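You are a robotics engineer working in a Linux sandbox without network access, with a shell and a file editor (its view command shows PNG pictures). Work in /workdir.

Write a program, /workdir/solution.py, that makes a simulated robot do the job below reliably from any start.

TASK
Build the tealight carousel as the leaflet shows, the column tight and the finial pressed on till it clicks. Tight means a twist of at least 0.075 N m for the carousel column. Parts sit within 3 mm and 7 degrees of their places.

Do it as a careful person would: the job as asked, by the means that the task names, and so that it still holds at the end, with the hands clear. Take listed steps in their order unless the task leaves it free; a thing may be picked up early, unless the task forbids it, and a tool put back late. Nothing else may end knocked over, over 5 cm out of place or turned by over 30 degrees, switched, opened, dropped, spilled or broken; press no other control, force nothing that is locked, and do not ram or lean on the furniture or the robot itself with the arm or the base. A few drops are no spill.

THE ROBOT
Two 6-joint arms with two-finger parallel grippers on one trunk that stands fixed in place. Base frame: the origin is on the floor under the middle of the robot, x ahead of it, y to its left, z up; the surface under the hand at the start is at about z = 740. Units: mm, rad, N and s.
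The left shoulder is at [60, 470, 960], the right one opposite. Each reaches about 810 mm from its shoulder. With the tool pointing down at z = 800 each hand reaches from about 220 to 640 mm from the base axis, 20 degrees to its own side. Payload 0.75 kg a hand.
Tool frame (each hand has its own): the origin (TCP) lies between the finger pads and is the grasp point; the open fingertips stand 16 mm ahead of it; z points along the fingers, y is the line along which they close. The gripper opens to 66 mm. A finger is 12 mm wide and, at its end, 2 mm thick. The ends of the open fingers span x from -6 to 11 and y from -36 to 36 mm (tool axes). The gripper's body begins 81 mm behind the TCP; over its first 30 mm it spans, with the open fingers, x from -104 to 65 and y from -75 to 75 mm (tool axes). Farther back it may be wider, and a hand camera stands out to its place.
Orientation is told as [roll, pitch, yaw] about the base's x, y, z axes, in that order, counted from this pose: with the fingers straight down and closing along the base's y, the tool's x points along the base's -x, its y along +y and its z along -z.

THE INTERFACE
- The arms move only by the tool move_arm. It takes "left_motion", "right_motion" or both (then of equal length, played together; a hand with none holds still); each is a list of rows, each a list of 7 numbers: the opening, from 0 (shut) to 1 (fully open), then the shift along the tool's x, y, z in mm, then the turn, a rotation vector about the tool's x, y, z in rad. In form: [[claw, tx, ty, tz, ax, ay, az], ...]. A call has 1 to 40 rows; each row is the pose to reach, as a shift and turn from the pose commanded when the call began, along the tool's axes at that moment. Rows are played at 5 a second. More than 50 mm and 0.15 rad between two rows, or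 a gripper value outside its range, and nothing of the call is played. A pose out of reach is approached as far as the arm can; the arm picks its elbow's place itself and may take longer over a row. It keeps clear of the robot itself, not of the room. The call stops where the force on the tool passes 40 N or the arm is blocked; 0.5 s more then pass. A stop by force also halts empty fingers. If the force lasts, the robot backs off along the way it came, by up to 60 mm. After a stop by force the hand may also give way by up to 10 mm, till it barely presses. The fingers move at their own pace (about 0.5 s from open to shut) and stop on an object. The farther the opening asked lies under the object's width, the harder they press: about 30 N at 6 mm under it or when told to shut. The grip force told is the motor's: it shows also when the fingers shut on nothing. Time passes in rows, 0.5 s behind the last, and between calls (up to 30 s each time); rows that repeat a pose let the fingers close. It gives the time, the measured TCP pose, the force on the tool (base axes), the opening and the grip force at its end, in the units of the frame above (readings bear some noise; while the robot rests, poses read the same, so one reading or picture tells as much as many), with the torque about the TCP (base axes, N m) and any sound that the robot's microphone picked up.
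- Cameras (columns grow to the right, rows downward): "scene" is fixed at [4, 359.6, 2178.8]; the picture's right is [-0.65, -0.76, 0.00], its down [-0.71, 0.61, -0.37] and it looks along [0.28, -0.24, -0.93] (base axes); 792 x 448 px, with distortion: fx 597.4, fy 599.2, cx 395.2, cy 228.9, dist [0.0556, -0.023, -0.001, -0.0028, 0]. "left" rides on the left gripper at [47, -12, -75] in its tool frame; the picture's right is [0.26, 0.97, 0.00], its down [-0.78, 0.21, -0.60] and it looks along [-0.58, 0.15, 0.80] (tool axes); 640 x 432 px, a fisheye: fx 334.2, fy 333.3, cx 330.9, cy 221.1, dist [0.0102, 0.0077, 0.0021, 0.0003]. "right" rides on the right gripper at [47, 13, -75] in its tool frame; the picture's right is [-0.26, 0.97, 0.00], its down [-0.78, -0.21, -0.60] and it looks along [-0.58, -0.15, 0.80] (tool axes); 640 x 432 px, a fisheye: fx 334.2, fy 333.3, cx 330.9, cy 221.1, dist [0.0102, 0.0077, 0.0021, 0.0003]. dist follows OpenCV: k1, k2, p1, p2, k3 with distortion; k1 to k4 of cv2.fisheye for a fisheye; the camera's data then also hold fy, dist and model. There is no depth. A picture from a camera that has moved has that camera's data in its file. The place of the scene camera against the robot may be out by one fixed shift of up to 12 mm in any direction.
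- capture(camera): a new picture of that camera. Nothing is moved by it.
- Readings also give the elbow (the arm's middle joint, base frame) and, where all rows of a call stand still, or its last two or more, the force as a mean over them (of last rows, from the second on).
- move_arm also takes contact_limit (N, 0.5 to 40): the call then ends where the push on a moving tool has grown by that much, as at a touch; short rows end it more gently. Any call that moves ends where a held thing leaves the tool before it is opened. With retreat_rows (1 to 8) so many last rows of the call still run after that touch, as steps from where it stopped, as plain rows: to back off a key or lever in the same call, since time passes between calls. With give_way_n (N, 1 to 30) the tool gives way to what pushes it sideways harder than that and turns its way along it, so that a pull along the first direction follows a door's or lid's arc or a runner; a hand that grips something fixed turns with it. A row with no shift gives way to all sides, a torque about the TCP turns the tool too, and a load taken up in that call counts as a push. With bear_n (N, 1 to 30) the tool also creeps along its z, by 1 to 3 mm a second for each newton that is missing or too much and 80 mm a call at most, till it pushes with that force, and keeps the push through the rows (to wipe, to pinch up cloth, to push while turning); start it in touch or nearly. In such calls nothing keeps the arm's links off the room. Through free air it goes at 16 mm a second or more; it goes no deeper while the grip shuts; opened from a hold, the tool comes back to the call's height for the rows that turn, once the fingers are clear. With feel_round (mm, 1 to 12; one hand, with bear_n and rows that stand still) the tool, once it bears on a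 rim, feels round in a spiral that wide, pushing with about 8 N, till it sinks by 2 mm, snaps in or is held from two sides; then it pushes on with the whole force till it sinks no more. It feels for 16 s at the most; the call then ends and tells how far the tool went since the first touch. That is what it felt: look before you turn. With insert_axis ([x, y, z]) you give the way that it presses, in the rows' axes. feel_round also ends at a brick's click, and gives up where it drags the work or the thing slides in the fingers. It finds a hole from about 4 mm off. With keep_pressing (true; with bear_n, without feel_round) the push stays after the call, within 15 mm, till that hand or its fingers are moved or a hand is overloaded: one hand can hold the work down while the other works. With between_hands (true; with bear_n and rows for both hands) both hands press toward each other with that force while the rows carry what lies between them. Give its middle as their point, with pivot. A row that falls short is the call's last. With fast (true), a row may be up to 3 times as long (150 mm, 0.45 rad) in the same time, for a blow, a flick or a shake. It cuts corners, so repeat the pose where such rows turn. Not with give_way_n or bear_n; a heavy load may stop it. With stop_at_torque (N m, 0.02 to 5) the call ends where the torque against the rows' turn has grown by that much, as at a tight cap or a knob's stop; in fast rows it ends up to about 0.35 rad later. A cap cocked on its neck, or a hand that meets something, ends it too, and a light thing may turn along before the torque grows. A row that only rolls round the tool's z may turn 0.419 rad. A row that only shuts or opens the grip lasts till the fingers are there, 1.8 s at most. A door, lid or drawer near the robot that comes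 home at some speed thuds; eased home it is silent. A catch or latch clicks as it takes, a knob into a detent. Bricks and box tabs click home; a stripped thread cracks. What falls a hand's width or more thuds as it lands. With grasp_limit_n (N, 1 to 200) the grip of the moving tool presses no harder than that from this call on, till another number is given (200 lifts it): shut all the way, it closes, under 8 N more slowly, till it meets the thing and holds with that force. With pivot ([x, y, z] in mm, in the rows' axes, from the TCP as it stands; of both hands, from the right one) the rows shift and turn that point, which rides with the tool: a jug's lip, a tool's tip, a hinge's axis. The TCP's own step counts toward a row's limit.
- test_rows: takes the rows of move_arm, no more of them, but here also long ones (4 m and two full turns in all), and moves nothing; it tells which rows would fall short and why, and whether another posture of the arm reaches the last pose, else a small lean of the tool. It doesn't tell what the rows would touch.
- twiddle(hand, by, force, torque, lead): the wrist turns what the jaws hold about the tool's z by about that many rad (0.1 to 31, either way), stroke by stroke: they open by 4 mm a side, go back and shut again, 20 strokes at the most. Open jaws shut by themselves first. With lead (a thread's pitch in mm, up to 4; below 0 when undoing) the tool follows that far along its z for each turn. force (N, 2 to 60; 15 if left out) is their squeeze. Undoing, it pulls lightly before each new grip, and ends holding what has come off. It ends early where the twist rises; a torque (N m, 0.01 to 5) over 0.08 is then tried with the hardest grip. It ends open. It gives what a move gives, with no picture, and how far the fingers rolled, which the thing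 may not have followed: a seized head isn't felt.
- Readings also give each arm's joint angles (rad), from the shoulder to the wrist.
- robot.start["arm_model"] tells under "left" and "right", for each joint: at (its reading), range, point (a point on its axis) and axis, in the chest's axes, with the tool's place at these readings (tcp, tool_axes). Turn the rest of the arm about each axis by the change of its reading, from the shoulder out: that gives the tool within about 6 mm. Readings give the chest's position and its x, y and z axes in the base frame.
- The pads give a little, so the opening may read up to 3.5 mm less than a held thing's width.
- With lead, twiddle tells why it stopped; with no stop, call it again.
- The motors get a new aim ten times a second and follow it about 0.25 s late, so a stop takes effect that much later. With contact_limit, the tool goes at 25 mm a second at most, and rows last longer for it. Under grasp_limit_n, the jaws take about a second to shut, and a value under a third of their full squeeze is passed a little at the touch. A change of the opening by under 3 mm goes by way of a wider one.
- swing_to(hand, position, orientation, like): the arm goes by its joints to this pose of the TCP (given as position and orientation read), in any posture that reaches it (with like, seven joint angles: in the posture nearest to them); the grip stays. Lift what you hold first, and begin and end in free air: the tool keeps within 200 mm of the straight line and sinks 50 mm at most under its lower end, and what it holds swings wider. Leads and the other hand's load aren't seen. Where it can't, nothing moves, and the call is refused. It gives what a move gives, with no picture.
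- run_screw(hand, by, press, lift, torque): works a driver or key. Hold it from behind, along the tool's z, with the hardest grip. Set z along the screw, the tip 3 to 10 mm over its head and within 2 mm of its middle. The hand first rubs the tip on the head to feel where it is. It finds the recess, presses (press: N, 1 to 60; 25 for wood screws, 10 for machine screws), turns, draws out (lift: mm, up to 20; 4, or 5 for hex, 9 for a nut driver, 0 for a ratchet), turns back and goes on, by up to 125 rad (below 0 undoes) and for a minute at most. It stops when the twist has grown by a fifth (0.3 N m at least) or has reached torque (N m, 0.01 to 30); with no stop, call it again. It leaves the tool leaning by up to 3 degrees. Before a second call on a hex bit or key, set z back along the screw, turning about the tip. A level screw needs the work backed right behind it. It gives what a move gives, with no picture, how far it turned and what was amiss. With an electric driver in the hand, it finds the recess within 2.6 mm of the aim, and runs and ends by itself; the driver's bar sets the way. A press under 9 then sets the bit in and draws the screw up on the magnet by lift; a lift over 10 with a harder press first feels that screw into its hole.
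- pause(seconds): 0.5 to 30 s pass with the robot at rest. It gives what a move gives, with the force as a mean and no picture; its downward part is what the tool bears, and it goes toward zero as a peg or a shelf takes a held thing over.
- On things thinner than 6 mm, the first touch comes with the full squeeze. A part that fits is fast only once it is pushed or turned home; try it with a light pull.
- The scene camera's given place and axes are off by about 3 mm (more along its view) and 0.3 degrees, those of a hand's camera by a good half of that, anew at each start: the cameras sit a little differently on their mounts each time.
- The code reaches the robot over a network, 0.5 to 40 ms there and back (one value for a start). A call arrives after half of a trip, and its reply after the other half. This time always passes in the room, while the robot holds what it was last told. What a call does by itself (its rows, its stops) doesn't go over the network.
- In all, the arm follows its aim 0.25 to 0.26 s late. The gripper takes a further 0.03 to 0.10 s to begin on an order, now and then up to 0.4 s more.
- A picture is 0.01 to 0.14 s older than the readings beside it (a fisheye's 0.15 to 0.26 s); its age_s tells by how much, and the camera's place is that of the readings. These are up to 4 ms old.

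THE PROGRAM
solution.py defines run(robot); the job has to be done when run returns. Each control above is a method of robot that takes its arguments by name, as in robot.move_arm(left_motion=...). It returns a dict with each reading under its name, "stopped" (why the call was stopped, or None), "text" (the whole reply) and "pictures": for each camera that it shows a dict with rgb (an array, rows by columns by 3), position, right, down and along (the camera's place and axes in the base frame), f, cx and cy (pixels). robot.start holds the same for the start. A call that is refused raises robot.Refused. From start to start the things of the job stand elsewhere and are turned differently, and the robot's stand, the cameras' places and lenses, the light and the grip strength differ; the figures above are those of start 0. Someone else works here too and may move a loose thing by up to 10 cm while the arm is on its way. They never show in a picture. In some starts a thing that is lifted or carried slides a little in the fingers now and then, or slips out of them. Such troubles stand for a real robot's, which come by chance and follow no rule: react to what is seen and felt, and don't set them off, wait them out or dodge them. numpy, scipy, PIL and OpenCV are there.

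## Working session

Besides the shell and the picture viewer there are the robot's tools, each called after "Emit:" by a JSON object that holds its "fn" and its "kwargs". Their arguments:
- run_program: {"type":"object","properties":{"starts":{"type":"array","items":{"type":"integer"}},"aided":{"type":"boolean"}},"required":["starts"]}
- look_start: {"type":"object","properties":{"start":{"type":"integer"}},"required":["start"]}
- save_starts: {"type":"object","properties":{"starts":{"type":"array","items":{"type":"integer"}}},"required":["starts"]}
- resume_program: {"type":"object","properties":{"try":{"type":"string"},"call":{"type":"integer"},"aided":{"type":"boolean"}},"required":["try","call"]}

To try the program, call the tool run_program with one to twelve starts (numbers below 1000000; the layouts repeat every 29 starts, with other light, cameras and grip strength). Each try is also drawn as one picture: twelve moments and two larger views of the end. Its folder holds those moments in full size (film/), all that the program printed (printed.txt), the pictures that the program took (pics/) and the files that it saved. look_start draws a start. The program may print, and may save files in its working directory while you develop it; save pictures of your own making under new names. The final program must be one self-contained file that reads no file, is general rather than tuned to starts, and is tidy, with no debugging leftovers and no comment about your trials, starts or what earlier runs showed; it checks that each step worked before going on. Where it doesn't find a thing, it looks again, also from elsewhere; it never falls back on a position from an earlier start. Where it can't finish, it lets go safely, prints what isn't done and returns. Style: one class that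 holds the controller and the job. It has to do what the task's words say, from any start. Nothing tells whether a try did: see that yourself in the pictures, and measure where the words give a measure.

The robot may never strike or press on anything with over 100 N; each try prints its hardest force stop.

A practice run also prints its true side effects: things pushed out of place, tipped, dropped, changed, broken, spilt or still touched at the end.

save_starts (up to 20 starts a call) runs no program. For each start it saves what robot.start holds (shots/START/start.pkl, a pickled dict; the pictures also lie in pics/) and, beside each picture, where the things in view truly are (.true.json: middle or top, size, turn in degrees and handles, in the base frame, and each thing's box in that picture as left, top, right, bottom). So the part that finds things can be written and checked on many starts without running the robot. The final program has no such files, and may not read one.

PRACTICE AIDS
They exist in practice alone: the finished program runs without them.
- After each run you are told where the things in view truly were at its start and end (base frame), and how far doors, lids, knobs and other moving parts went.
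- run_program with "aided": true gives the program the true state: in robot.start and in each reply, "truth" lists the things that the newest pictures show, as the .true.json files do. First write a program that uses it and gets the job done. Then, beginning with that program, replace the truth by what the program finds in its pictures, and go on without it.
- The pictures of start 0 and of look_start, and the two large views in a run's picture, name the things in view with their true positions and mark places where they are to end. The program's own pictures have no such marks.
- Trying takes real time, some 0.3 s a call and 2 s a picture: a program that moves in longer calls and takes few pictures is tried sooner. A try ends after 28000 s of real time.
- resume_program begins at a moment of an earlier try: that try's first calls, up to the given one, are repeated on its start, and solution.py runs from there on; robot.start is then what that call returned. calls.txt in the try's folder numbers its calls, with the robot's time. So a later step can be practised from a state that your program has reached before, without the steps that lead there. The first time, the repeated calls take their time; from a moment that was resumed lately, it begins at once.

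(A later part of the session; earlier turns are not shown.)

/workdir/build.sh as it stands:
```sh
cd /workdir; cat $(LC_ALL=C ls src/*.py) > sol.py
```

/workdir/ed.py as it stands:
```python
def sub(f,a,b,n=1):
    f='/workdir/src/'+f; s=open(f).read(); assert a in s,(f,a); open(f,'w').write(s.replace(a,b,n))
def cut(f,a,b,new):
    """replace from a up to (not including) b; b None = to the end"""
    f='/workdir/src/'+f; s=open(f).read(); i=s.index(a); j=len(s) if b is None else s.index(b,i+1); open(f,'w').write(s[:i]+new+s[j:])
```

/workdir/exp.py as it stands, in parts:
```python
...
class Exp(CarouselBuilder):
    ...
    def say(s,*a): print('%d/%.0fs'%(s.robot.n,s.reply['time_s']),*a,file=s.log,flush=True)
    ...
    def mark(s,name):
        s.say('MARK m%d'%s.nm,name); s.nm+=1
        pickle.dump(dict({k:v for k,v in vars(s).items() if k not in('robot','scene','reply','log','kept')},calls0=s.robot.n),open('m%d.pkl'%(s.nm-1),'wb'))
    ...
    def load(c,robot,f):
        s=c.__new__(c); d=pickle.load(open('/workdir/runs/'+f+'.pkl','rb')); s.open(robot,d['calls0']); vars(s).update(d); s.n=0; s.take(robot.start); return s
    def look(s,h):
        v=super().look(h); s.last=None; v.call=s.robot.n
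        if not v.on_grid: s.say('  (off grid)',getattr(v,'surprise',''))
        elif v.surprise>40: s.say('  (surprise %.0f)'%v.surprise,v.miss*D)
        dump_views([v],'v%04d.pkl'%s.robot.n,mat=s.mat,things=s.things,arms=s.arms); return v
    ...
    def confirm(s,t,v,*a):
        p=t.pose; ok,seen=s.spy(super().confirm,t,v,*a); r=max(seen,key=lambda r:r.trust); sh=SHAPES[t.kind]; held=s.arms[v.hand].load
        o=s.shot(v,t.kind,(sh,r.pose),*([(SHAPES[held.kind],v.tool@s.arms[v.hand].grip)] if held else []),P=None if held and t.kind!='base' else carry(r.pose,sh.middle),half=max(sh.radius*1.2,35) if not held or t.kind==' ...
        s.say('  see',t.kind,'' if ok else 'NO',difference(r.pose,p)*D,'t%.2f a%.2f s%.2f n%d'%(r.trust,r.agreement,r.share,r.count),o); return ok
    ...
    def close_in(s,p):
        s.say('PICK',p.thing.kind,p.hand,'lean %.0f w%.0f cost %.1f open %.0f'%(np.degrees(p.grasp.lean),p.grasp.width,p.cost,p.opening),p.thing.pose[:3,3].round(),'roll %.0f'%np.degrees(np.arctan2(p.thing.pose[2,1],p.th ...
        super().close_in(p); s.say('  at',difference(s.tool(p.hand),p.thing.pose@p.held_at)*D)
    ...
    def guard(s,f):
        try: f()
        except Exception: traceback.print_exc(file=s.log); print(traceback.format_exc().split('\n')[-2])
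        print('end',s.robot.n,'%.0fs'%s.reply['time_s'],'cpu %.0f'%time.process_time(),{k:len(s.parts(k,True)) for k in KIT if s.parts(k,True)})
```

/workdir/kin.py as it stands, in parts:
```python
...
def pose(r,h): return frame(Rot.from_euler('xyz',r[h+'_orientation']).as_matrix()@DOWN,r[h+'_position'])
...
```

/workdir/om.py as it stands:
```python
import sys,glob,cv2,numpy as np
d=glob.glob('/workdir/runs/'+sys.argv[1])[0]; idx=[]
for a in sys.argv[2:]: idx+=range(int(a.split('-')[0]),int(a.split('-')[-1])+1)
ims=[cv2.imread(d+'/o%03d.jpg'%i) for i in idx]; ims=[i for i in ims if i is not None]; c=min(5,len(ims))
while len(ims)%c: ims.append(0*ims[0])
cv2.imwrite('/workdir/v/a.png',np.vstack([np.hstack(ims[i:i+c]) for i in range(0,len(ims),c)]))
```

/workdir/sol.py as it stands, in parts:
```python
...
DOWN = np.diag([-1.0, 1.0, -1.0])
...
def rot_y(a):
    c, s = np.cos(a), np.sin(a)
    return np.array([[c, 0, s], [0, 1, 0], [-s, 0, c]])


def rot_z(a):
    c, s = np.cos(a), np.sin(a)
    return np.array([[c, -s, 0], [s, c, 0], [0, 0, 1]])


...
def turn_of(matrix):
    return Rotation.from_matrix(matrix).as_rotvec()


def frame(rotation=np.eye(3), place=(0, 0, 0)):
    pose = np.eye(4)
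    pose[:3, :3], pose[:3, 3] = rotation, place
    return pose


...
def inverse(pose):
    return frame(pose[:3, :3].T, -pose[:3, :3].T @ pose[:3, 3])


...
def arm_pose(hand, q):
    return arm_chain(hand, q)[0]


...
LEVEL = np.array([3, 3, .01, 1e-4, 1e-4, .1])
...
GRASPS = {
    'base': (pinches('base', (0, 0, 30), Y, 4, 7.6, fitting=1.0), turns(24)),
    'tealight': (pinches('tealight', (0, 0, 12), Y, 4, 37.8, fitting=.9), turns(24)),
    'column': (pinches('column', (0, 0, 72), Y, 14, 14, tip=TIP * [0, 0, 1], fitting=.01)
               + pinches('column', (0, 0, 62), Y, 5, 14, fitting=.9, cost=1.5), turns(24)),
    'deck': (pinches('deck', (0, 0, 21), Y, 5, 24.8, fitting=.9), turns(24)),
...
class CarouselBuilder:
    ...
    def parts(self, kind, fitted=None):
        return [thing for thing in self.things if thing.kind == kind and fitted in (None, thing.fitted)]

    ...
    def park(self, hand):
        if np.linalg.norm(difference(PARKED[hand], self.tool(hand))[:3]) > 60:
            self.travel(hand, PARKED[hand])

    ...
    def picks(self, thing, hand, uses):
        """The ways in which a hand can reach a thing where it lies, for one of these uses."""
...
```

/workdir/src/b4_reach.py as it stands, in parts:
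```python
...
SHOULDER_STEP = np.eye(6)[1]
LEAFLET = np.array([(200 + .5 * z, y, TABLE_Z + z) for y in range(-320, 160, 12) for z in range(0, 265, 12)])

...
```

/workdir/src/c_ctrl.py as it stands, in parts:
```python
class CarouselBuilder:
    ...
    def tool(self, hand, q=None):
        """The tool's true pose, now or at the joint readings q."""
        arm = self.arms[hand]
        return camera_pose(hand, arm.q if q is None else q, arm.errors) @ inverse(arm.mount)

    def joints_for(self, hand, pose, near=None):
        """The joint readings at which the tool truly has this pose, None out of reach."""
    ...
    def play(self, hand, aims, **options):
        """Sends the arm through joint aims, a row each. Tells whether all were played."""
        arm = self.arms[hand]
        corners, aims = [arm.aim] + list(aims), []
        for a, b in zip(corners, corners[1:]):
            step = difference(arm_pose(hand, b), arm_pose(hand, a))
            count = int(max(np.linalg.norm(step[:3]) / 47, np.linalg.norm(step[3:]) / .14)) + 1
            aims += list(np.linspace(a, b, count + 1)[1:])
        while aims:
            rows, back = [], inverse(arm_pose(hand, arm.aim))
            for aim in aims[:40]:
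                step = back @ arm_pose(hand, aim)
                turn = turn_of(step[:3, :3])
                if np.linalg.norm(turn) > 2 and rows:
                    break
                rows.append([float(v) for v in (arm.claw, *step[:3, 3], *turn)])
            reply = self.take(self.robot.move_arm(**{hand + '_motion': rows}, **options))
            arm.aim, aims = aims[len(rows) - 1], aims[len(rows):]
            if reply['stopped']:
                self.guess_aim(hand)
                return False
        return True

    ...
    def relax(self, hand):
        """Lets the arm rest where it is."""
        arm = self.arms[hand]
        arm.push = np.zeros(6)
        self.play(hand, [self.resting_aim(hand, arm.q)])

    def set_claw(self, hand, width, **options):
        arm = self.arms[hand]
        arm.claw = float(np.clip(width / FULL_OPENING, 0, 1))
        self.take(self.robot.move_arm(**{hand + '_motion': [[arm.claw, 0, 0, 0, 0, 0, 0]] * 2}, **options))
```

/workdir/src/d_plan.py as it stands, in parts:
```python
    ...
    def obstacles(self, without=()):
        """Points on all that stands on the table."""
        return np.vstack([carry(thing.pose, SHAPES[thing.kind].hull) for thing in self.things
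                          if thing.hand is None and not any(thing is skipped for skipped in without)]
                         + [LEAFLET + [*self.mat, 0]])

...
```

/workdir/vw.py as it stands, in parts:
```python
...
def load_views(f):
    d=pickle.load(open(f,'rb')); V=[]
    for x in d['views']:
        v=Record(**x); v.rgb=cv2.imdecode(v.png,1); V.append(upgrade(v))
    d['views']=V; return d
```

```bash
cd /workdir; awk '/MARK m4/{f=1} f' runs/016_start0/log.txt | grep -v "settle True" | cut -c1-330 | head -110
```

```text
151/201s MARK m4 add tealight
151/201s PICK tealight left lean -12 w38 cost 5.9 open 52 [277. 184. 748.] roll -0 
155/211s   see tealight  [ 1.2  0.5  0.   0.   0.  -0.3] t0.78 a0.90 s0.74 n106 [o27]
159/215s   at [-0.4 -0.   0.3  0.  -0.1 -0.1]
162/218s   grip  [ 0.2  0.1 -1.1 -0.4  0.3  0.1] t0.74 a0.88 s0.69 n85 w36.4 1 [o28]
164/223s   grip  [ 0.1  0.1  0.1  0.  -1.3  0. ] t0.70 a0.89 s0.60 n85 w36.4 3 [o29]
164/223s   see base  [ 0.2 -0.3 -0.   0.   0.   0.4] t0.82 a0.76 s0.96 n98 [o30]
167/225s   grip  [-0.   0.   0.1 -0.  -0.1  0. ] t0.70 a0.90 s0.60 n86 w36.4 1 [o31]
167/225s   see base  [-0.1 -0.  -0.   0.   0.  -0. ] t0.79 a0.72 s0.96 n89 [o32]
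174/231s   pressed left 1.5 4.3(0.3;2N) 1.7(0.2;3N) 1.6(0.6;4N) 1.5(1.0;5N)
178/235s   see tealight  [0.7 1.  0.7 2.8 1.3 0.1] t0.72 a0.69 s0.80 n104 [o33]
178/235s MARK m5 add column
178/235s PICK column left lean -24 w14 cost 3.0 open 28 [565. 163. 748.] roll 0 
180/238s   see column  [-0.2  0.2  0.   0.  -0.   2.6] t0.90 a0.92 s0.91 n194 [o34]
186/246s    settle False 4 0.0 2.0 turn [ 0.1  0.9 -0.3]
186/246s   at [ 1.5 -0.6  0.8 -0.1 -0.9  0.3]
189/248s   grip  [-0.6 -0.4 -0.2  0.5 -0.2  0.2] t0.80 a0.85 s0.81 n136 w12.4 1 [o35]
191/252s   grip  [-0.1  0.2  0.2 -0.  -0.2  0.2] t0.71 a0.82 s0.66 n136 w12.4 1 [o36]
191/252s   see base  [ 0.1 -0.  -0.  -0.   0.   0.3] t0.93 a0.94 s0.98 n106 [o37]
196/255s   (surprise 40) [-0.9  0.4 -2.3  0.5  0.1  0. ]
196/255s   grip  [ 0.1 -0.1 -0.1  0.1 -0.2  0.3] t0.71 a0.80 s0.67 n138 w12.4 1 [o38]
196/255s   see base  [ 0.6 -0.1 -0.   0.   0.  -0.5] t0.91 a0.93 s0.97 n101 [o39]
201/259s    settle False 5 0.8 0.5 turn [ 0.2  0.4 -0.3]
202/260s   pressed left 13.9 13.9(3.4;2N)
208/264s    settle False 4 -0.7 0.9 turn [0.  0.3 0.1]
209/264s   grip  [-0.1  0.2  0.2 -0.1 -0.5  0.3] t0.73 a0.87 s0.65 n140 w12.4 1 [o40]
209/264s   see base  [-0.5  0.1 -0.  -0.   0.   0.4] t0.88 a0.87 s0.96 n103 [o41]
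214/268s    settle False 5 2.3 1.1 turn [0.1 0.5 0.5]
219/272s   pressed left 3.7 14.2(2.2;2N) 10.7(1.0;2N) 6.8(0.9;2N) 3.8(0.1;5N) 3.7(0.3;8N)
223/277s   see column  [ 0.3  0.1  2.6  0.1  0.3 -2.9] t0.80 a0.90 s0.74 n199 [o42]
223/277s MARK m6 tighten 
223/277s PICK column right lean 0 w14 cost 1.2 open 28 [399.  -4. 770.] roll 0 
226/286s   see column  [ 0.4  1.2  0.  -0.  -0.  -0.2] t0.68 a0.92 s0.53 n177 [o43]
232/293s    settle False 4 0.2 0.6 turn [-0.7  0.1  0.1]
232/293s   at [-0.3 -0.7  0.3  0.7 -0.1 -0.1]
   !! 233 twiddle {'stopped': 'the arm has no room for the strokes', 'fingers rolled': 2.67, 'strokes': 5, 'text': 'fingers rolled: 2.67 | strokes: 5 | stopped: the arm has no room for the strokes'}
234/328s   see base  [ 3.4 -0.1 -0.  -0.  -0.  -4.8] t0.75 a0.68 s0.92 n74 [o44]
234/328s MARK m7 add deck
234/328s PICK deck left lean 24 w25 cost 2.2 open 39 [289. 277. 748.] roll 0 
239/341s   see deck  [ 0.1  0.1 -0.  -0.  -0.  -0. ] t0.94 a0.94 s0.97 n214 [o45]
243/345s   at [ 0.2 -0.5  0.1  0.  -0.1 -0. ]
246/348s   grip  [ 0.1  0.  -0.1  0.1  0.3 -0. ] t0.90 a0.92 s0.93 n143 w22.3 1 [o46]
249/355s   grip  [-0.1 -0.  -0.1  0.2  0.4 -0. ] t0.89 a0.93 s0.89 n142 w22.3 1 [o47]
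249/355s   see base  [-0.1 -0.2 -0.  -0.  -0.  -5.8] t0.87 a0.97 s0.86 n78 [o48]
249/355s   see column NO [0. 0. 0. 0. 0. 0.] t0.00 a0.00 s0.00 n0 [o49]
255/360s   grip  [-0.  -0.   0.   0.1 -0.   0. ] t0.90 a0.95 s0.90 n142 w22.3 1 [o50]
255/360s   see base  [-0.1 -0.  -0.  -0.  -0.  -0.4] t0.91 a0.97 s0.93 n99 [o51]
255/360s   see column NO [0. 0. 0. 0. 0. 0.] t0.00 a0.00 s0.00 n0 [o52]
266/371s   pressed left 5.2 47.6(0.6;2N) 45.1(0.4;2N) 42.5(0.2;3N) 34.2(0.4;3N) 26.7(0.1;3N) 19.3(0.5;3N) 10.5(0.3;2N) 5.3(0.2;6N) 5.2(0.4;13N)
270/375s   see deck  [-0.4 -1.9  5.  -0.5 -0.5 -0. ] t0.88 a0.88 s0.92 n202 [o53]
270/375s MARK m8 add tulip
270/375s PICK tulip right lean 0 w15 cost 2.1 open 29 [ 308. -179.  748.] roll 0 
273/383s   see tulip  [ 0.1  0.1  0.  -0.   0.  -0.1] t0.73 a0.77 s0.76 n96 [o54]
279/389s   at [ 0.1 -0.7 -0.3 -0.  -0.2 -0.1]
282/392s   grip  [-0.3 -0.7  2.1  1.3  1.2  0. ] t0.71 a0.75 s0.74 n67 w13.5 3 [o55]
284/394s   grip  [-0.1 -0.1  0.2  0.2 -0.2 -0. ] t0.69 a0.73 s0.73 n66 w13.5 3 [o56]
284/394s   see base  [ 0.2 -0.1  0.  -0.   0.  -1.3] t0.91 a0.94 s0.95 n121 [o57]
284/394s   see deck  [ 0.1 -0.1  0.  -0.   0.   1. ] t0.73 a0.65 s0.89 n113 [o58]
288/397s   grip  [ 0.1 -0.1  0.   0.1  0.2  0. ] t0.69 a0.70 s0.76 n66 w13.5 3 [o59]
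288/397s   see base  [ 0. -0.  0. -0.  0.  0.] t0.93 a0.96 s0.97 n101 [o60]
288/397s   see deck  [ 0.1  0.1  0.  -0.   0.  -0.2] t0.71 a0.64 s0.86 n96 [o61]
293/401s    settle False 5 0.6 0.3 turn [ 0.1 -0.4  0.2]
295/402s   pressed left 10.6 10.9(0.4;6N) 10.6(0.8;7N)
301/408s    settle False 4 -1.0 0.8 turn [-0.1  0.3  0.2]
302/408s   grip  [ 0.   0.  -0.1 -0.1  0.   0. ] t0.71 a0.77 s0.75 n66 w13.5 3 [o62]
302/408s   see base  [ 0.   0.   0.  -0.   0.  -0.1] t0.92 a0.94 s0.98 n101 [o63]
302/408s   see deck  [ 0.3  0.9  0.  -0.   0.   0.4] t0.76 a0.71 s0.88 n98 [o64]
307/412s    settle False 5 -0.6 0.5 turn [-0.4  0.2  0.6]
312/415s   pressed left 2.7 9.8(0.5;3N) 9.8(1.5;5N) 3.2(1.0;2N) 3.1(0.1;4N) 2.7(0.8;8N)
316/420s   see tulip  [ 0.2 -1.1  1.2 -1.1  1.3  0.1] t0.74 a0.78 s0.76 n95 [o65]
316/420s MARK m9 add tulip
316/420s PICK tulip right lean -12 w15 cost 3.2 open 29 [ 523. -200.  748.] roll -0 
318/423s   see tulip  [-0.2 -0.1  0.   0.   0.   0.1] t0.81 a0.85 s0.82 n100 [o66]
322/427s   at [-0.2 -0.2  0.  -0.3 -0.4  0.5]
325/430s   grip  [-1.3  0.2 -0.1 -0.8 -0.4  0.2] t0.67 a0.66 s0.76 n67 w13.3 3 [o67]
327/435s   grip  [-0.1  0.2  0.1 -0.7 -0.2  0.1] t0.68 a0.70 s0.73 n69 w13.3 3 [o68]
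327/435s   see base  [ 0.  -0.2 -0.   0.  -0.   0.3] t0.83 a0.99 s0.77 n78 [o69]
327/435s   see deck  [ 0.1  0.6  0.  -0.  -0.  -1.7] t0.56 a0.37 s0.90 n140 [o70]
332/440s    settle False 4 0.4 1.3 turn [ 0.1 -0.3  0.2]
333/440s   (surprise 51) [ 1.1 -0.  -0.2  0.3 -0.4 -0.1]
333/440s   grip NO [0. 0. 0. 0. 0. 0.] t0.28 a0.54 s0.17 n66 w13.3 3 [o71]
333/440s TROUBLE the tulip has shifted in the fingers
333/440s  lay down
343/459s  find tulip 2 0.76 [ 484. -247.  748.] [ 0. -0. 10.] [o72]
343/459s PICK tulip right lean -12 w15 cost 3.3 open 29 [ 484. -247.  748.] roll 0 
345/463s   see tulip  [ 0.   0.   0.   0.   0.  -0.2] t0.80 a0.84 s0.82 n100 [o73]
352/470s    settle False 4 -0.7 0.3 turn [ 0.2 -0.   0.3]
352/470s   at [-0.1 -0.1 -0.7 -0.2  0.  -0.3]
355/472s   grip  [-0.4  0.   0.5 -0.2  0.3  0. ] t0.71 a0.71 s0.79 n68 w13.4 1 [o74]
358/481s   grip  [-0.4  0.1  0.3 -0.2 -0.8  0. ] t0.49 a0.60 s0.45 n69 w13.4 3 [o75]
358/481s   see base  [-0.  -0.1 -0.   0.  -0.   0. ] t0.80 a0.99 s0.72 n79 [o76]
358/481s   see deck  [-0.2  0.1  0.   0.   0.   1.4] t0.51 a0.31 s0.90 n140 [o77]
362/483s   grip NO [0. 0. 0. 0. 0. 0.] t0.42 a0.57 s0.34 n69 w13.4 3 [o78]
362/483s TROUBLE the tulip has shifted in the fingers
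362/483s  lay down
372/502s  find tulip 2 0.78 [ 484. -247.  748.] [ 0. -0.  2.] [o79]
372/502s PICK tulip right lean -12 w15 cost 3.2 open 29 [ 484. -247.  748.] roll 0 
374/507s   see tulip  [ 0.   0.2  0.   0.  -0.  -0.4] t0.74 a0.74 s0.79 n100 [o80]
378/512s   at [ 0.3  0.8  0.2 -0.3 -0.2 -0. ]
381/514s   grip  [ 0.1 -0.4  0.6  1.   0.8 -0.2] t0.71 a0.71 s0.79 n70 w13.7 1 [o81]
383/518s   grip  [-0.3 -0.3  0.7  0.6 -0.1 -0.1] t0.71 a0.72 s0.77 n68 w13.7 3 [o82]
383/518s   see base  [ 0.   0.5 -0.  -0.  -0.  -1.7] t0.79 a0.97 s0.72 n68 [o83]
383/518s   see deck NO [-0.2 -0.5 -0.   0.  -0.  -2. ] t0.40 a0.20 s0.85 n124 [o84]
388/522s    settle False 4 -3.4 1.9 turn [ 0.3 -0.3  0.3]
389/522s   grip  [-0.3  0.   0.3  0.1 -0.3 -0. ] t0.58 a0.47 s0.79 n68 w13.7 3 [o85]
389/522s   see base  [-0.   0.  -0.  -0.   0.   0.1] t0.73 a0.90 s0.68 n62 [o86]
389/522s   see deck  [-0.5 -0.9 -0.   0.   0.   5.2] t0.49 a0.29 s0.89 n112 [o87]
394/527s    settle False 5 -0.2 0.9 turn [-0.1  0.1 -0.1]
398/530s   pressed left 3.8 9.0(0.7;2N) 7.8(1.1;2N) 4.1(0.3;2N) 3.8(0.4;4N)
402/534s   see tulip  [ 0.6 -0.4  1.4  0.9  1.5  0.1] t0.72 a0.76 s0.76 n59 [o88]
```

```bash
cd /workdir && python3 om.py 016_start0 38 41 42 43 44 50 53 64 70 71 75 78 87 88 89; sed -n '230,236p' runs/016_start0/calls.txt | cut -c1-300; grep -A14 "^402/" runs/016_start0/log.txt | cut -c1-200; grep -B1 -A12 "TROUBLE the fingers" runs/016_start6/log.txt | head -24 | cut -c1-200
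```

```text
230 291.6 s move_arm
231 292.4 s move_arm
232 293.1 s move_arm
233 327.9 s twiddle
234 327.9 s capture
235 329.6 s swing_to
236 336.4 s move_arm
402/534s   see tulip  [ 0.6 -0.4  1.4  0.9  1.5  0.1] t0.72 a0.76 s0.76 n59 [o88]
402/534s MARK m10 add tulip
402/534s PICK tulip right lean -12 w15 cost 3.3 open 29 [ 295. -233.  748.] roll -0 
405/542s   see tulip  [ 0.3 -0.3  0.   0.   0.   0.1] t0.79 a0.83 s0.82 n100 [o89]
409/545s    settle True 3 -1.0 1.1 turn [-0.2  0.2 -0.1]
413/549s    settle False 4 -1.2 1.4 turn [ 0.2 -0.1 -0.3]
413/549s   at [-1.5 -0.3 -1.  -0.2  0.1  0.3]
416/552s   grip  [-1.  -1.2  2.8  2.3  2.5 -0.4] t0.67 a0.62 s0.81 n64 w13.4 3 [o90]
419/561s   grip  [ 0.1 -0.1  0.   0.4 -0.1 -0.1] t0.69 a0.66 s0.82 n62 w13.4 3 [o91]
419/561s   see base  [ 0.2 -0.2 -0.   0.   0.  -0.2] t0.88 a0.94 s0.88 n103 [o92]
419/561s   see deck  [-0.2  0.1 -0.  -0.   0.   2.8] t0.47 a0.31 s0.74 n138 [o93]
421/564s    settle True 1 0.8 0.6 turn [ 0.1 -0.  -0.2]
422/564s   grip  [ 0.1 -0.1 -0.3  0.3 -0.1 -0.1] t0.73 a0.74 s0.82 n63 w13.4 1 [o94]
422/564s   see base  [-0.  -0.  -0.   0.   0.   0.1] t0.90 a0.95 s0.92 n104 [o95]
422/564s   see deck  [ 0.3  0.   0.  -0.   0.   0.2] t0.48 a0.34 s0.71 n122 [o96]
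426/567s    settle True 4 0.0 0.2 turn [ 0.4  0.2 -0.1]
428/568s   pressed left 10.3 10.6(0.2;5N) 10.3(0.9;7N)
124/187s    settle False 4 18.7 1.7 turn [-0.1  0.2  0.2]
125/189s TROUBLE the fingers do not get round the tealight
125/189s PICK tealight left lean 0 w38 cost 5.0 open 52 [280.  57. 747.] roll -0 
127/191s   see tealight  [ 1.  -0.4 -1.1 -0.9 -1.8 -0.7] t0.80 a0.80 s0.86 n98 [o19]
132/204s    settle False 4 67.2 11.2 turn [ 2.1 -0.   0.5]
136/215s    settle False 4 70.1 15.9 turn [2.3 0.1 0.8]
137/217s TROUBLE the fingers do not get round the tealight
137/217s PICK tealight left lean 0 w38 cost 5.4 open 52 [281.  57. 746.] roll -1 
139/219s   see tealight  [ 1.3 -0.4 -1.  -1.4 -2.4 -0.7] t0.79 a0.79 s0.87 n98 [o20]
144/232s    settle False 4 68.6 16.1 turn [ 2.3 -0.2  0.6]
148/242s    settle False 4 69.5 20.9 turn [2.8 0.2 0.7]
149/244s TROUBLE the fingers do not get round the tealight
Traceback (most recent call last):
  File "/workdir/exp.py", line 80, in guard
    try: f()
         ~^^
  File "/workdir/runs/016_start6/sol.py", line 1741, in build
    self.go_on()
    ~~~~~~~~~~^^
  File "/workdir/runs/016_start6/sol.py", line 1746, in go_on
    self.persist(self.add, kind)
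    ~~~~~~~~~~~~^^^^^^^^^^^^^^^^
  File "/workdir/exp.py", line 76, in persist
    def persist(s,step,*a): s.mark(step.__name__+' '+' '.join(a)); return super().persist(step,*a)
```

View /workdir/v/a.png

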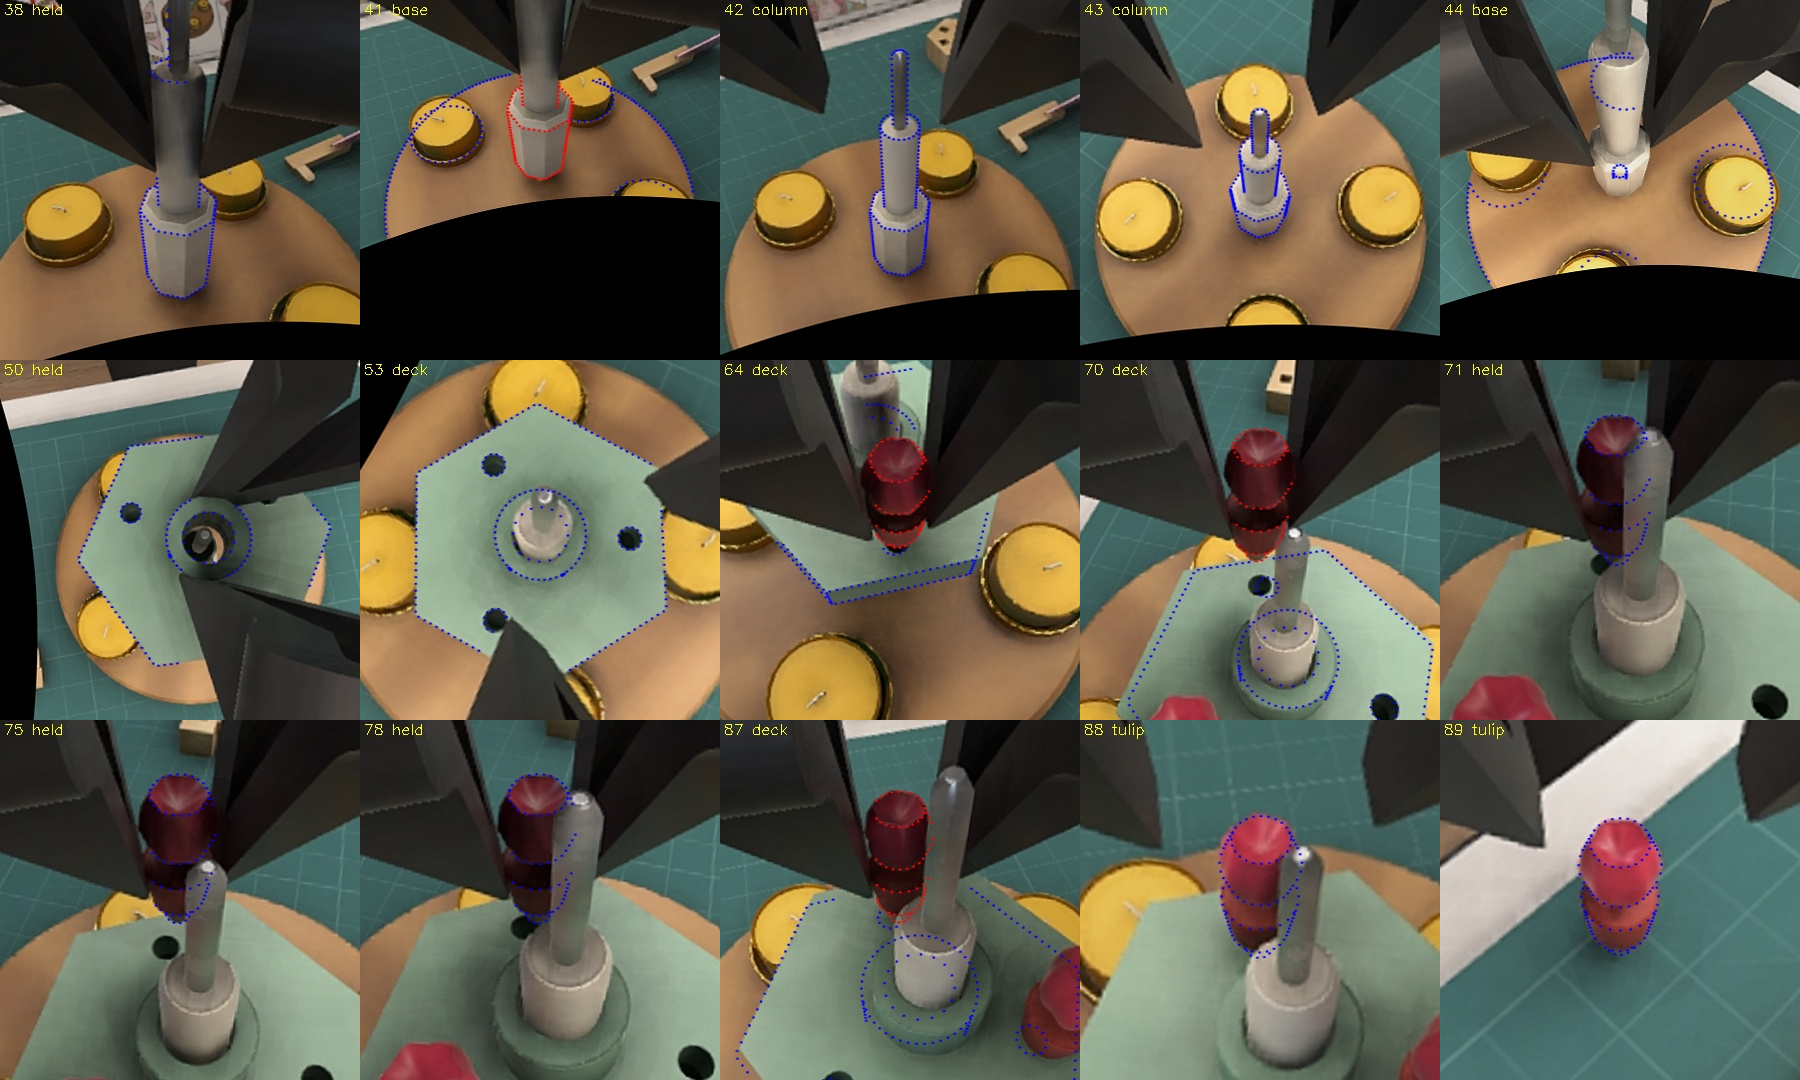

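```bash
cd /workdir && python3 - <<'E'
from vw import *
import glob
for r,h,ns in (('016_start0','right',(226,234)),('016_start6','left',(127,139))):
  for n in ns:
    d=load_views('runs/%s/v%04d.pkl'%(r,n)); a=d['arms'][h]; v=d['views'][0]
    print(n,a.q,v.tool[:3,3],v.tool[:3,0],v.tool[:3,2],arm_pose(h,a.q)[:3,3],arm_pose(h,a.q)[:3,2],a.width,a.errors[:6]*57)
E
grep -B8 -m1 "TROUBLE the fingers" runs/016_start6/log.txt | cut -c1-200
```

```text
226 [0.92 0.86 0.67 0.03 1.62 0.01] [395.77  -2.53 920.78] [-0.61 -0.8  -0.  ] [ 0. -0. -1.] [399.5 -18.2 924.1] [-0.02  0.01 -1.  ] 28.0 [ 0.37  0.47  0.33 -1.2  -0.5  -0.07]
234 [0.9  0.88 0.95 0.05 1.29 3.06] [399.63  -8.48 826.73] [0.55 0.83 0.03] [ 0.    0.03 -1.  ] [403.8 -21.4 829.4] [-0.02  0.05 -1.  ] 24.2 [ 0.37  0.51  0.34 -1.21 -0.52 -0.07]
127 [-1.33  0.4   1.69  0.42  0.95 -0.47] [238.74  45.89 875.66] [-0.43  0.88 -0.2 ] [ 0.33 -0.05 -0.94] [232.   39.2 877.4] [ 0.35 -0.06 -0.93] 51.6 [ 0.63 -0.27  0.48 -2.06  0.33  1.23]
139 [-1.35  0.39  1.74  0.47  0.9  -0.51] [235.51  47.36 871.67] [-0.42  0.88 -0.23] [ 0.35 -0.07 -0.93] [228.1  40.8 873.5] [ 0.38 -0.08 -0.92] 51.6 [ 0.62 -0.27  0.48 -2.05  0.34  1.22]
103/162s    settle True 4 -0.1 0.2 turn [-0.3 -0.1  0.4]
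108/166s   pressed left 1.1 6.1(0.4;2N) 3.5(0.6;2N) 1.7(0.4;1N) 1.2(0.3;5N) 1.1(0.1;7N)
112/170s   see tealight  [ 0.3 -1.1  0.3 -5.1  2.7 -0.3] t0.76 a0.75 s0.84 n103 [o17]
112/170s MARK m3 add tealight
112/170s PICK tealight left lean 0 w38 cost 5.3 open 52 [280.  58. 748.] roll 1 
115/180s   see tealight  [ 0.5 -0.5 -0.4 -0.9  1.8 -0.4] t0.76 a0.77 s0.80 n102 [o18]
120/184s    settle False 4 1.7 1.4 turn [-0.2  0.2  0.2]
124/187s    settle False 4 18.7 1.7 turn [-0.1  0.2  0.2]
125/189s TROUBLE the fingers do not get round the tealight
```

View /workdir/runs/016_start6/film.png

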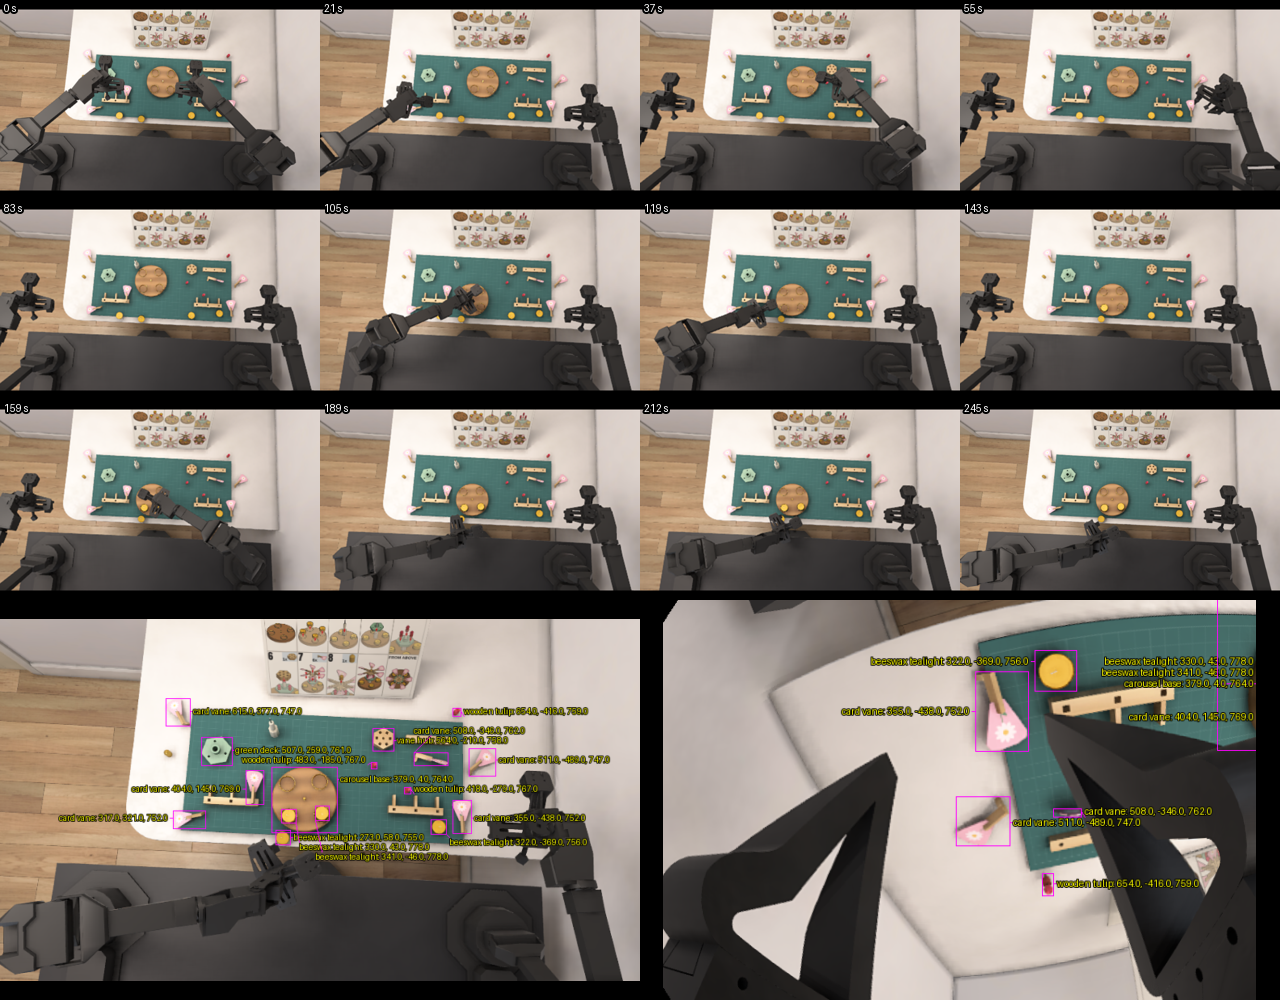

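```bash
cd /workdir && cat > solution.py <<'E'
import sys; sys.path.append('/workdir')
from exp import *
np.set_printoptions(precision=3)
def run(robot):
    s=Exp.load(robot,'016_start0/m6')
    def f():
        h='left'; a=s.arms[h]; s.park(h); out=[]
        for x,y,yaw,lean in ((150,100,0,0),(150,100,3.14,0),(150,100,1.57,0),(200,100,0,0),(200,100,3.14,0),(250,100,3.14,0),(250,100,0,0),(280,100,3.14,0),(310,100,3.14,0),(250,100,1.57,0),(280,100,1.57,0),(250,100,0,-.5),(300,100,0,-.5),(300,100,1.57,0),(250,330,0,-.5),(300,330,3.14,0),(300,450,3.14,0)):
            R=rot_y(lean)@rot_z(-yaw*.9)@DOWN; back=inverse(arm_pose(h,a.aim)); rows=[]
            for z in [950]+list(range(900,700,-10)):
                st=back@frame(R,[x,y,z]); rows.append([1.,*map(float,st[:3,3]),*map(float,turn_of(st[:3,:3]))])
            r=robot.test_rows(left_motion=rows); s.robot.n+=1; s.say(x,y,yaw,lean,r['text'][:330] if len(out)<2 else r['text'][:170]); out.append(r)
        s.say([k for k in r])
        column, base = s.parts('column')[0], s.parts('base')[0]
        g=next(g for g in GRASPS['column'][0] if g.fits); h='right'; a=s.arms[h]
        P=s.picks(column,h,[Record(grasp=g,cost=0.)]); p=min(P,key=lambda p:abs(s.joints_for(h,column.pose@p.held_at)[5]+2.6)); p.opening=28
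        s.close_in(p); s.relax(h); s.mark('round')
        for k in range(5):
            s.set_claw(h,0); s.say('shut',a.width,a.q,s.tool(h)[:3,3]-base.pose[:3,3])
            for i in range(6):
                step=np.eye(6)[5]*.87; ok=s.play(h,[a.aim+step*(j+1)/7 for j in range(7)],stop_at_torque=.12)
                s.say('  q6 %.2f lag %.1f'%(a.q[5],(a.aim[5]-a.q[5])*1000),s.reply[h+'_wrist_torque'],a.force,(s.tool(h)[:3,3]-base.pose[:3,3]).round(1))
                if not ok: break
            v=s.look(h); s.confirm(base,v,LEVEL*[1,1,1,1,1,3],(20,14,8,5,3,2))
            s.set_claw(h,28); s.play(h,[np.r_[a.aim[:5],-2.6]]); v=s.look(h); s.confirm(column,v,np.array([1,1,3,.02,.02,.1])); s.mark('stroke')
            if not ok: break
    s.guard(f)
E
```

```text
(no output)
```

Emit:
{"fn": "resume_program", "kwargs": {"try": "016_start0", "call": 223}}

```text
start 0: the program ran to its end; ended at 313 s after 39 calls; force stops 0; side effects: none; picture: runs/017_start0/film.png
truly, at the start (base frame, mm): beeswax tealight middle [293.0, 33.0, 756.0], turned 152.0 degrees; beeswax tealight middle [282.0, 170.0, 756.0], turned 135.0 degrees; beeswax tealight middle [322.0, -122.0, 756.0], turned -161.0 degrees; beeswax tealight middle [315.0, -302.0, 756.0], turned -165.0 degrees; carousel base middle [509.0, -19.0, 764.0], turned 175.0 degrees; green deck middle [293.0, 264.0, 761.0], turned -4.0 degrees; wooden tulip middle [527.0, -213.0, 767.0], turned -109.0 degrees; wooden tulip middle [299.0, -246.0, 767.0], turned 76.0 degrees; wooden tulip middle [312.0, -192.0, 767.0], turned -148.0 degrees; vane hub middle [564.0, -160.0, 758.0], turned -90.0 degrees; card vane middle [370.0, 420.0, 747.0], turned 138.0 degrees; card vane middle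 [405.0, 255.0, 769.0], turned 0.0 degrees; card vane middle [542.0, 413.0, 754.0], turned -13.0 degrees; card vane middle [456.0, -175.0, 762.0], turned -95.0 degrees; card vane middle [645.0, -360.0, 758.0], turned -86.0 degrees; card vane middle [517.0, -369.0, 752.0], turned -67.0 degrees
truly, at the end (base frame, mm): beeswax tealight middle [362.0, 32.0, 778.0], turned 161.0 degrees; beeswax tealight middle [451.0, 21.0, 778.0], turned 39.0 degrees; beeswax tealight middle [350.0, -57.0, 778.0], turned 176.0 degrees; beeswax tealight middle [439.0, -68.0, 778.0], turned -40.0 degrees; carousel base middle [400.0, -18.0, 764.0], turned 173.0 degrees; green deck middle [293.0, 264.0, 761.0], turned -4.0 degrees; wooden tulip middle [527.0, -213.0, 767.0], turned -109.0 degrees; wooden tulip middle [299.0, -246.0, 767.0], turned 76.0 degrees; wooden tulip middle [312.0, -192.0, 767.0], turned -148.0 degrees; vane hub middle [564.0, -160.0, 758.0], turned -90.0 degrees; card vane middle [370.0, 420.0, 747.0], turned 138.0 degrees; card vane middle [405.0, 255.0, 769.0], turned 0.0 degrees; card vane middle [542.0, 413.0, 754.0], turned -13.0 degrees; card vane middle [456.0, -175.0, 762.0], turned -95.0 degrees; card vane middle [645.0, -360.0, 758.0], turned -86.0 degrees; card vane middle [517.0, -369.0, 752.0], turned -67.0 degrees
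Refused: row 1 steps farther than a row can; nothing moved
end 262 313s cpu 2 {'base': 1, 'tealight': 4, 'column': 1}
```

```bash
cd /workdir; cut -c1-360 runs/017*/log.txt
```

```text
225/280s 150 100 0 0 left hand would fall short: row 7, 8, 9, 10, 11, 12, 13, 14, 15, 16, 17, 18, 19, 20, 21 (row 7: the arm would meet the robot's body; short by 4.0 mm and 0.0 rad; no clear posture reaches the last pose from here)
226/280s 150 100 3.14 0 left hand would fall short: row 7, 8, 9, 10, 11, 12, 13, 14, 15, 16, 17, 18, 19, 20, 21 (row 7: the arm would meet the robot's body; short by 4.0 mm and 0.0 rad; no clear posture reaches the last pose from here)
227/280s 150 100 1.57 0 left hand would fall short: row 7, 8, 9, 10, 11, 12, 13, 14, 15, 16, 17, 18, 19, 20, 21 (row 7: the arm would meet the robot's body; short by 4.0 mm and 0.0 rad; no clear
228/280s 200 100 0 0 left hand would fall short: row 13, 14, 15, 16, 17, 18, 19, 20, 21 (row 13: the arm would meet the robot's body; short by 6.0 mm and 0.0 rad; no clear posture reaches the
229/280s 200 100 3.14 0 left hand would fall short: row 11, 12, 13, 14, 15, 16, 17, 18, 19, 20, 21 (row 11: the arm would meet the robot's body; short by 11.0 mm and 0.0 rad; no clear posture re
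230/280s 250 100 3.14 0 left hand would fall short: row 19, 20, 21 (row 19: the arm would meet the robot's body; short by 13.0 mm and 0.0 rad; no clear posture reaches the last pose from here; i
231/280s 250 100 0 0 every row is in reach
232/280s 280 100 3.14 0 left hand would fall short: row 19, 20, 21 (row 19: the arm would meet the robot's body; short by 11.0 mm and 0.0 rad; no clear posture reaches the last pose from here; i
233/280s 310 100 3.14 0 every row is in reach
234/280s 250 100 1.57 0 left hand would fall short: row 16, 17, 18, 19, 20, 21 (row 16: the arm would meet the robot's body; short by 4.0 mm and 0.0 rad; no clear posture reaches the last pose f
235/280s 280 100 1.57 0 every row is in reach
236/280s 250 100 0 -0.5 left hand would fall short: row 13, 14, 15, 16, 17, 18, 19, 20, 21 (row 13: the arm would meet the robot's body; short by 13.0 mm and 0.0 rad; no clear posture reaches th
237/280s 300 100 0 -0.5 every row is in reach
238/280s 300 100 1.57 0 every row is in reach
239/280s 250 330 0 -0.5 left hand would fall short: row 13, 14, 15, 16, 17, 18, 19, 20, 21 (row 13: the arm would meet the robot's body; short by 12.0 mm and 0.0 rad; no clear posture reaches th
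240/280s 300 330 3.14 0 every row is in reach
241/280s 300 450 3.14 0 every row is in reach
241/280s ['stopped', 'text', 'every row is in reach', 'pictures']
241/280s PICK column right lean 0 w14 cost 2.0 open 28 [399.  -4. 770.] roll 0 
244/289s   see column  [-2.567  0.324  0.     0.    -0.    -0.368] t0.56 a0.81 s0.40 n176 [o0]
247/292s    settle True 2 -0.9 0.4 turn [-0.409 -0.118  0.272]
251/297s    settle False 4 -1.9 0.9 turn [-0.442  0.24   0.218]
251/297s   at [-0.66  -0.789 -1.938  0.442 -0.24  -0.218]
252/297s MARK m7 round
253/298s shut 12.8 [ 0.917  0.883  0.889  0.025  1.357 -2.597] [-2.829 -0.264 94.067]
254/302s   q6 -1.73 lag 3.8 [0.03, 0.04, 0.07] [0.7 0.2 0.3] [-3.5 -0.4 93.6]
255/304s   q6 -0.87 lag 8.8 [-0.01, -0.05, 0.07] [-2.  -2.3  0.3] [-3.4  0.  93.5]
256/306s   q6 0.00 lag 8.7 [-0.18, 0.02, 0.12] [ 2.6  3.9 -0.2] [-2.5  0.3 93.3]
257/308s   q6 0.87 lag 9.2 [-0.12, -0.08, 0.1] [-2.6 -1.5  0.6] [-2.3 -0.5 93.5]
258/310s   q6 1.74 lag 11.4 [-0.22, 0.12, 0.12] [4.2 4.7 0.3] [-2.3 -1.2 93.2]
259/312s   q6 2.61 lag 13.0 [0.03, -0.12, 0.13] [-1.2 -1.3  0.8] [-3.  -1.9 93.1]
260/312s   (surprise 363) [-1.426  0.453 -0.259  0.059 -0.06   1.672]
260/312s   see base  [-2.914 -1.513 -0.    -0.    -0.    -1.874] t0.91 a0.94 s0.97 n84 [o1]
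Traceback (most recent call last):
  File "/workdir/exp.py", line 80, in guard
    try: f()
         ~^^
  File "solution.py", line 25, in f
    s.set_claw(h,28); s.play(h,[np.r_[a.aim[:5],-2.6]]); v=s.look(h); s.confirm(column,v,np.array([1,1,3,.02,.02,.1])); s.mark('stroke')
                      ~~~~~~^^^^^^^^^^^^^^^^^^^^^^^^^^^
  File "/workdir/runs/017_start0/sol.py", line 1019, in play
    reply = self.take(self.robot.move_arm(**{hand + '_motion': rows}, **options))
                      ~~~~~~~~~~~~~~~~~~~^^^^^^^^^^^^^^^^^^^^^^^^^^^^^^^^^^^^^^^
  File "/workdir/exp.py", line 15, in f
    s.n+=1; r=getattr(s.r,name)(**k)
              ~~~~~~~~~~~~~~~~~^^^^^
Refused: row 1 steps farther than a row can; nothing moved
```

```bash
cd /workdir && python3 - <<'E'
from ed import *
sub('c_ctrl.py',"count = int(max(np.linalg.norm(step[:3]) / 47, np.linalg.norm(step[3:]) / .14)) + 1","count = int(max(np.linalg.norm(step[:3]) / 47, np.linalg.norm(step[3:]) / .14, np.abs(b - a).max() / .14)) + 1")
sub('c_ctrl.py',"            if reply['stopped']:\n","            if reply['stopped'] or np.linalg.norm(arm_pose(hand, arm.aim)[:3, 3] - reply[hand + '_position']) > 55:\n")
sub('b4_reach.py',"LEAFLET =","STAND = np.array([(x, y, 848) for x in range(108, 190, 20) for y in range(-560, 561, 14)])\nLEAFLET =")
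sub('d_plan.py',"+ [LEAFLET + [*self.mat, 0]])","+ [STAND, LEAFLET + [*self.mat, 0]])")
E
sh build.sh; cat > solution.py <<'E'
import sys; sys.path.append('/workdir')
from exp import *
np.set_printoptions(precision=3)
def run(robot):
    s=Exp.load(robot,'016_start0/m6')
    def f():
        column, base = s.parts('column')[0], s.parts('base')[0]; column.pose[2,3]+=3.7
        g=next(g for g in GRASPS['column'][0] if g.fits); h='right'; a=s.arms[h]
        P=s.picks(column,h,[Record(grasp=g,cost=0.)]); p=min(P,key=lambda p:abs(s.joints_for(h,column.pose@p.held_at)[5]+2.6)); p.opening=28
        s.close_in(p); s.relax(h); s.mark('round')
        for k in range(7):
            s.set_claw(h,0); s.say('shut',a.width,(s.tool(h)[:3,3]-base.pose[:3,3]).round(1))
            for i in range(4):
                step=np.eye(6)[5]*1.3; ok=s.play(h,[a.aim+step*(j+1)/10 for j in range(10)],stop_at_torque=.15)
                s.say('  q6 %.2f lag %.1f'%(a.q[5],(a.aim[5]-a.q[5])*1000),s.reply[h+'_wrist_torque'][2],a.force,(s.tool(h)[:3,3]-base.pose[:3,3]).round(1))
                if not ok: break
            s.set_claw(h,28); s.play(h,[np.r_[a.aim[:5],-2.6]]); v=s.look(h); s.confirm(base,v,LEVEL*[1,1,1,1,1,3],(20,14,8,5,3,2)); s.confirm(column,v,np.array([1,1,3,.02,.02,.1])); s.say('column z',column.pose[2,3]); s.mark('stroke')
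            if not ok: break
    s.guard(f)
E
```

```text
(no output)
```

Emit:
{"fn": "resume_program", "kwargs": {"try": "016_start0", "call": 223}}

```text
start 0: the program ran to its end; ended at 396 s after 58 calls; force stops 0; side effects: none; picture: runs/018_start0/film.png
truly, at the start (base frame, mm): beeswax tealight middle [293.0, 33.0, 756.0], turned 152.0 degrees; beeswax tealight middle [282.0, 170.0, 756.0], turned 135.0 degrees; beeswax tealight middle [322.0, -122.0, 756.0], turned -161.0 degrees; beeswax tealight middle [315.0, -302.0, 756.0], turned -165.0 degrees; carousel base middle [509.0, -19.0, 764.0], turned 175.0 degrees; green deck middle [293.0, 264.0, 761.0], turned -4.0 degrees; wooden tulip middle [527.0, -213.0, 767.0], turned -109.0 degrees; wooden tulip middle [299.0, -246.0, 767.0], turned 76.0 degrees; wooden tulip middle [312.0, -192.0, 767.0], turned -148.0 degrees; vane hub middle [564.0, -160.0, 758.0], turned -90.0 degrees; card vane middle [370.0, 420.0, 747.0], turned 138.0 degrees; card vane middle [405.0, 255.0, 769.0], turned 0.0 degrees; card vane middle [542.0, 413.0, 754.0], turned -13.0 degrees; card vane middle [456.0, -175.0, 762.0], turned -95.0 degrees; card vane middle [645.0, -360.0, 758.0], turned -86.0 degrees; card vane middle [517.0, -369.0, 752.0], turned -67.0 degrees
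truly, at the end (base frame, mm): beeswax tealight middle [441.0, 29.0, 778.0], turned 80.0 degrees; beeswax tealight middle [444.0, -61.0, 778.0], turned -40.0 degrees; beeswax tealight middle [351.0, 26.0, 778.0], turned 96.0 degrees; beeswax tealight middle [354.0, -64.0, 778.0], turned -120.0 degrees; carousel base middle [398.0, -18.0, 764.0], turned 92.0 degrees; green deck middle [293.0, 264.0, 761.0], turned -4.0 degrees; wooden tulip middle [527.0, -213.0, 767.0], turned -109.0 degrees; wooden tulip middle [299.0, -246.0, 767.0], turned 76.0 degrees; wooden tulip middle [312.0, -192.0, 767.0], turned -148.0 degrees; vane hub middle [564.0, -160.0, 758.0], turned -90.0 degrees; card vane middle [370.0, 420.0, 747.0], turned 138.0 degrees; card vane middle [405.0, 255.0, 769.0], turned 0.0 degrees; card vane middle [542.0, 413.0, 754.0], turned -13.0 degrees; card vane middle [456.0, -175.0, 762.0], turned -95.0 degrees; card vane middle [645.0, -360.0, 758.0], turned -86.0 degrees; card vane middle [517.0, -369.0, 752.0], turned -67.0 degrees
end 281 396s cpu 4 {'base': 1, 'tealight': 4, 'column': 1}
```

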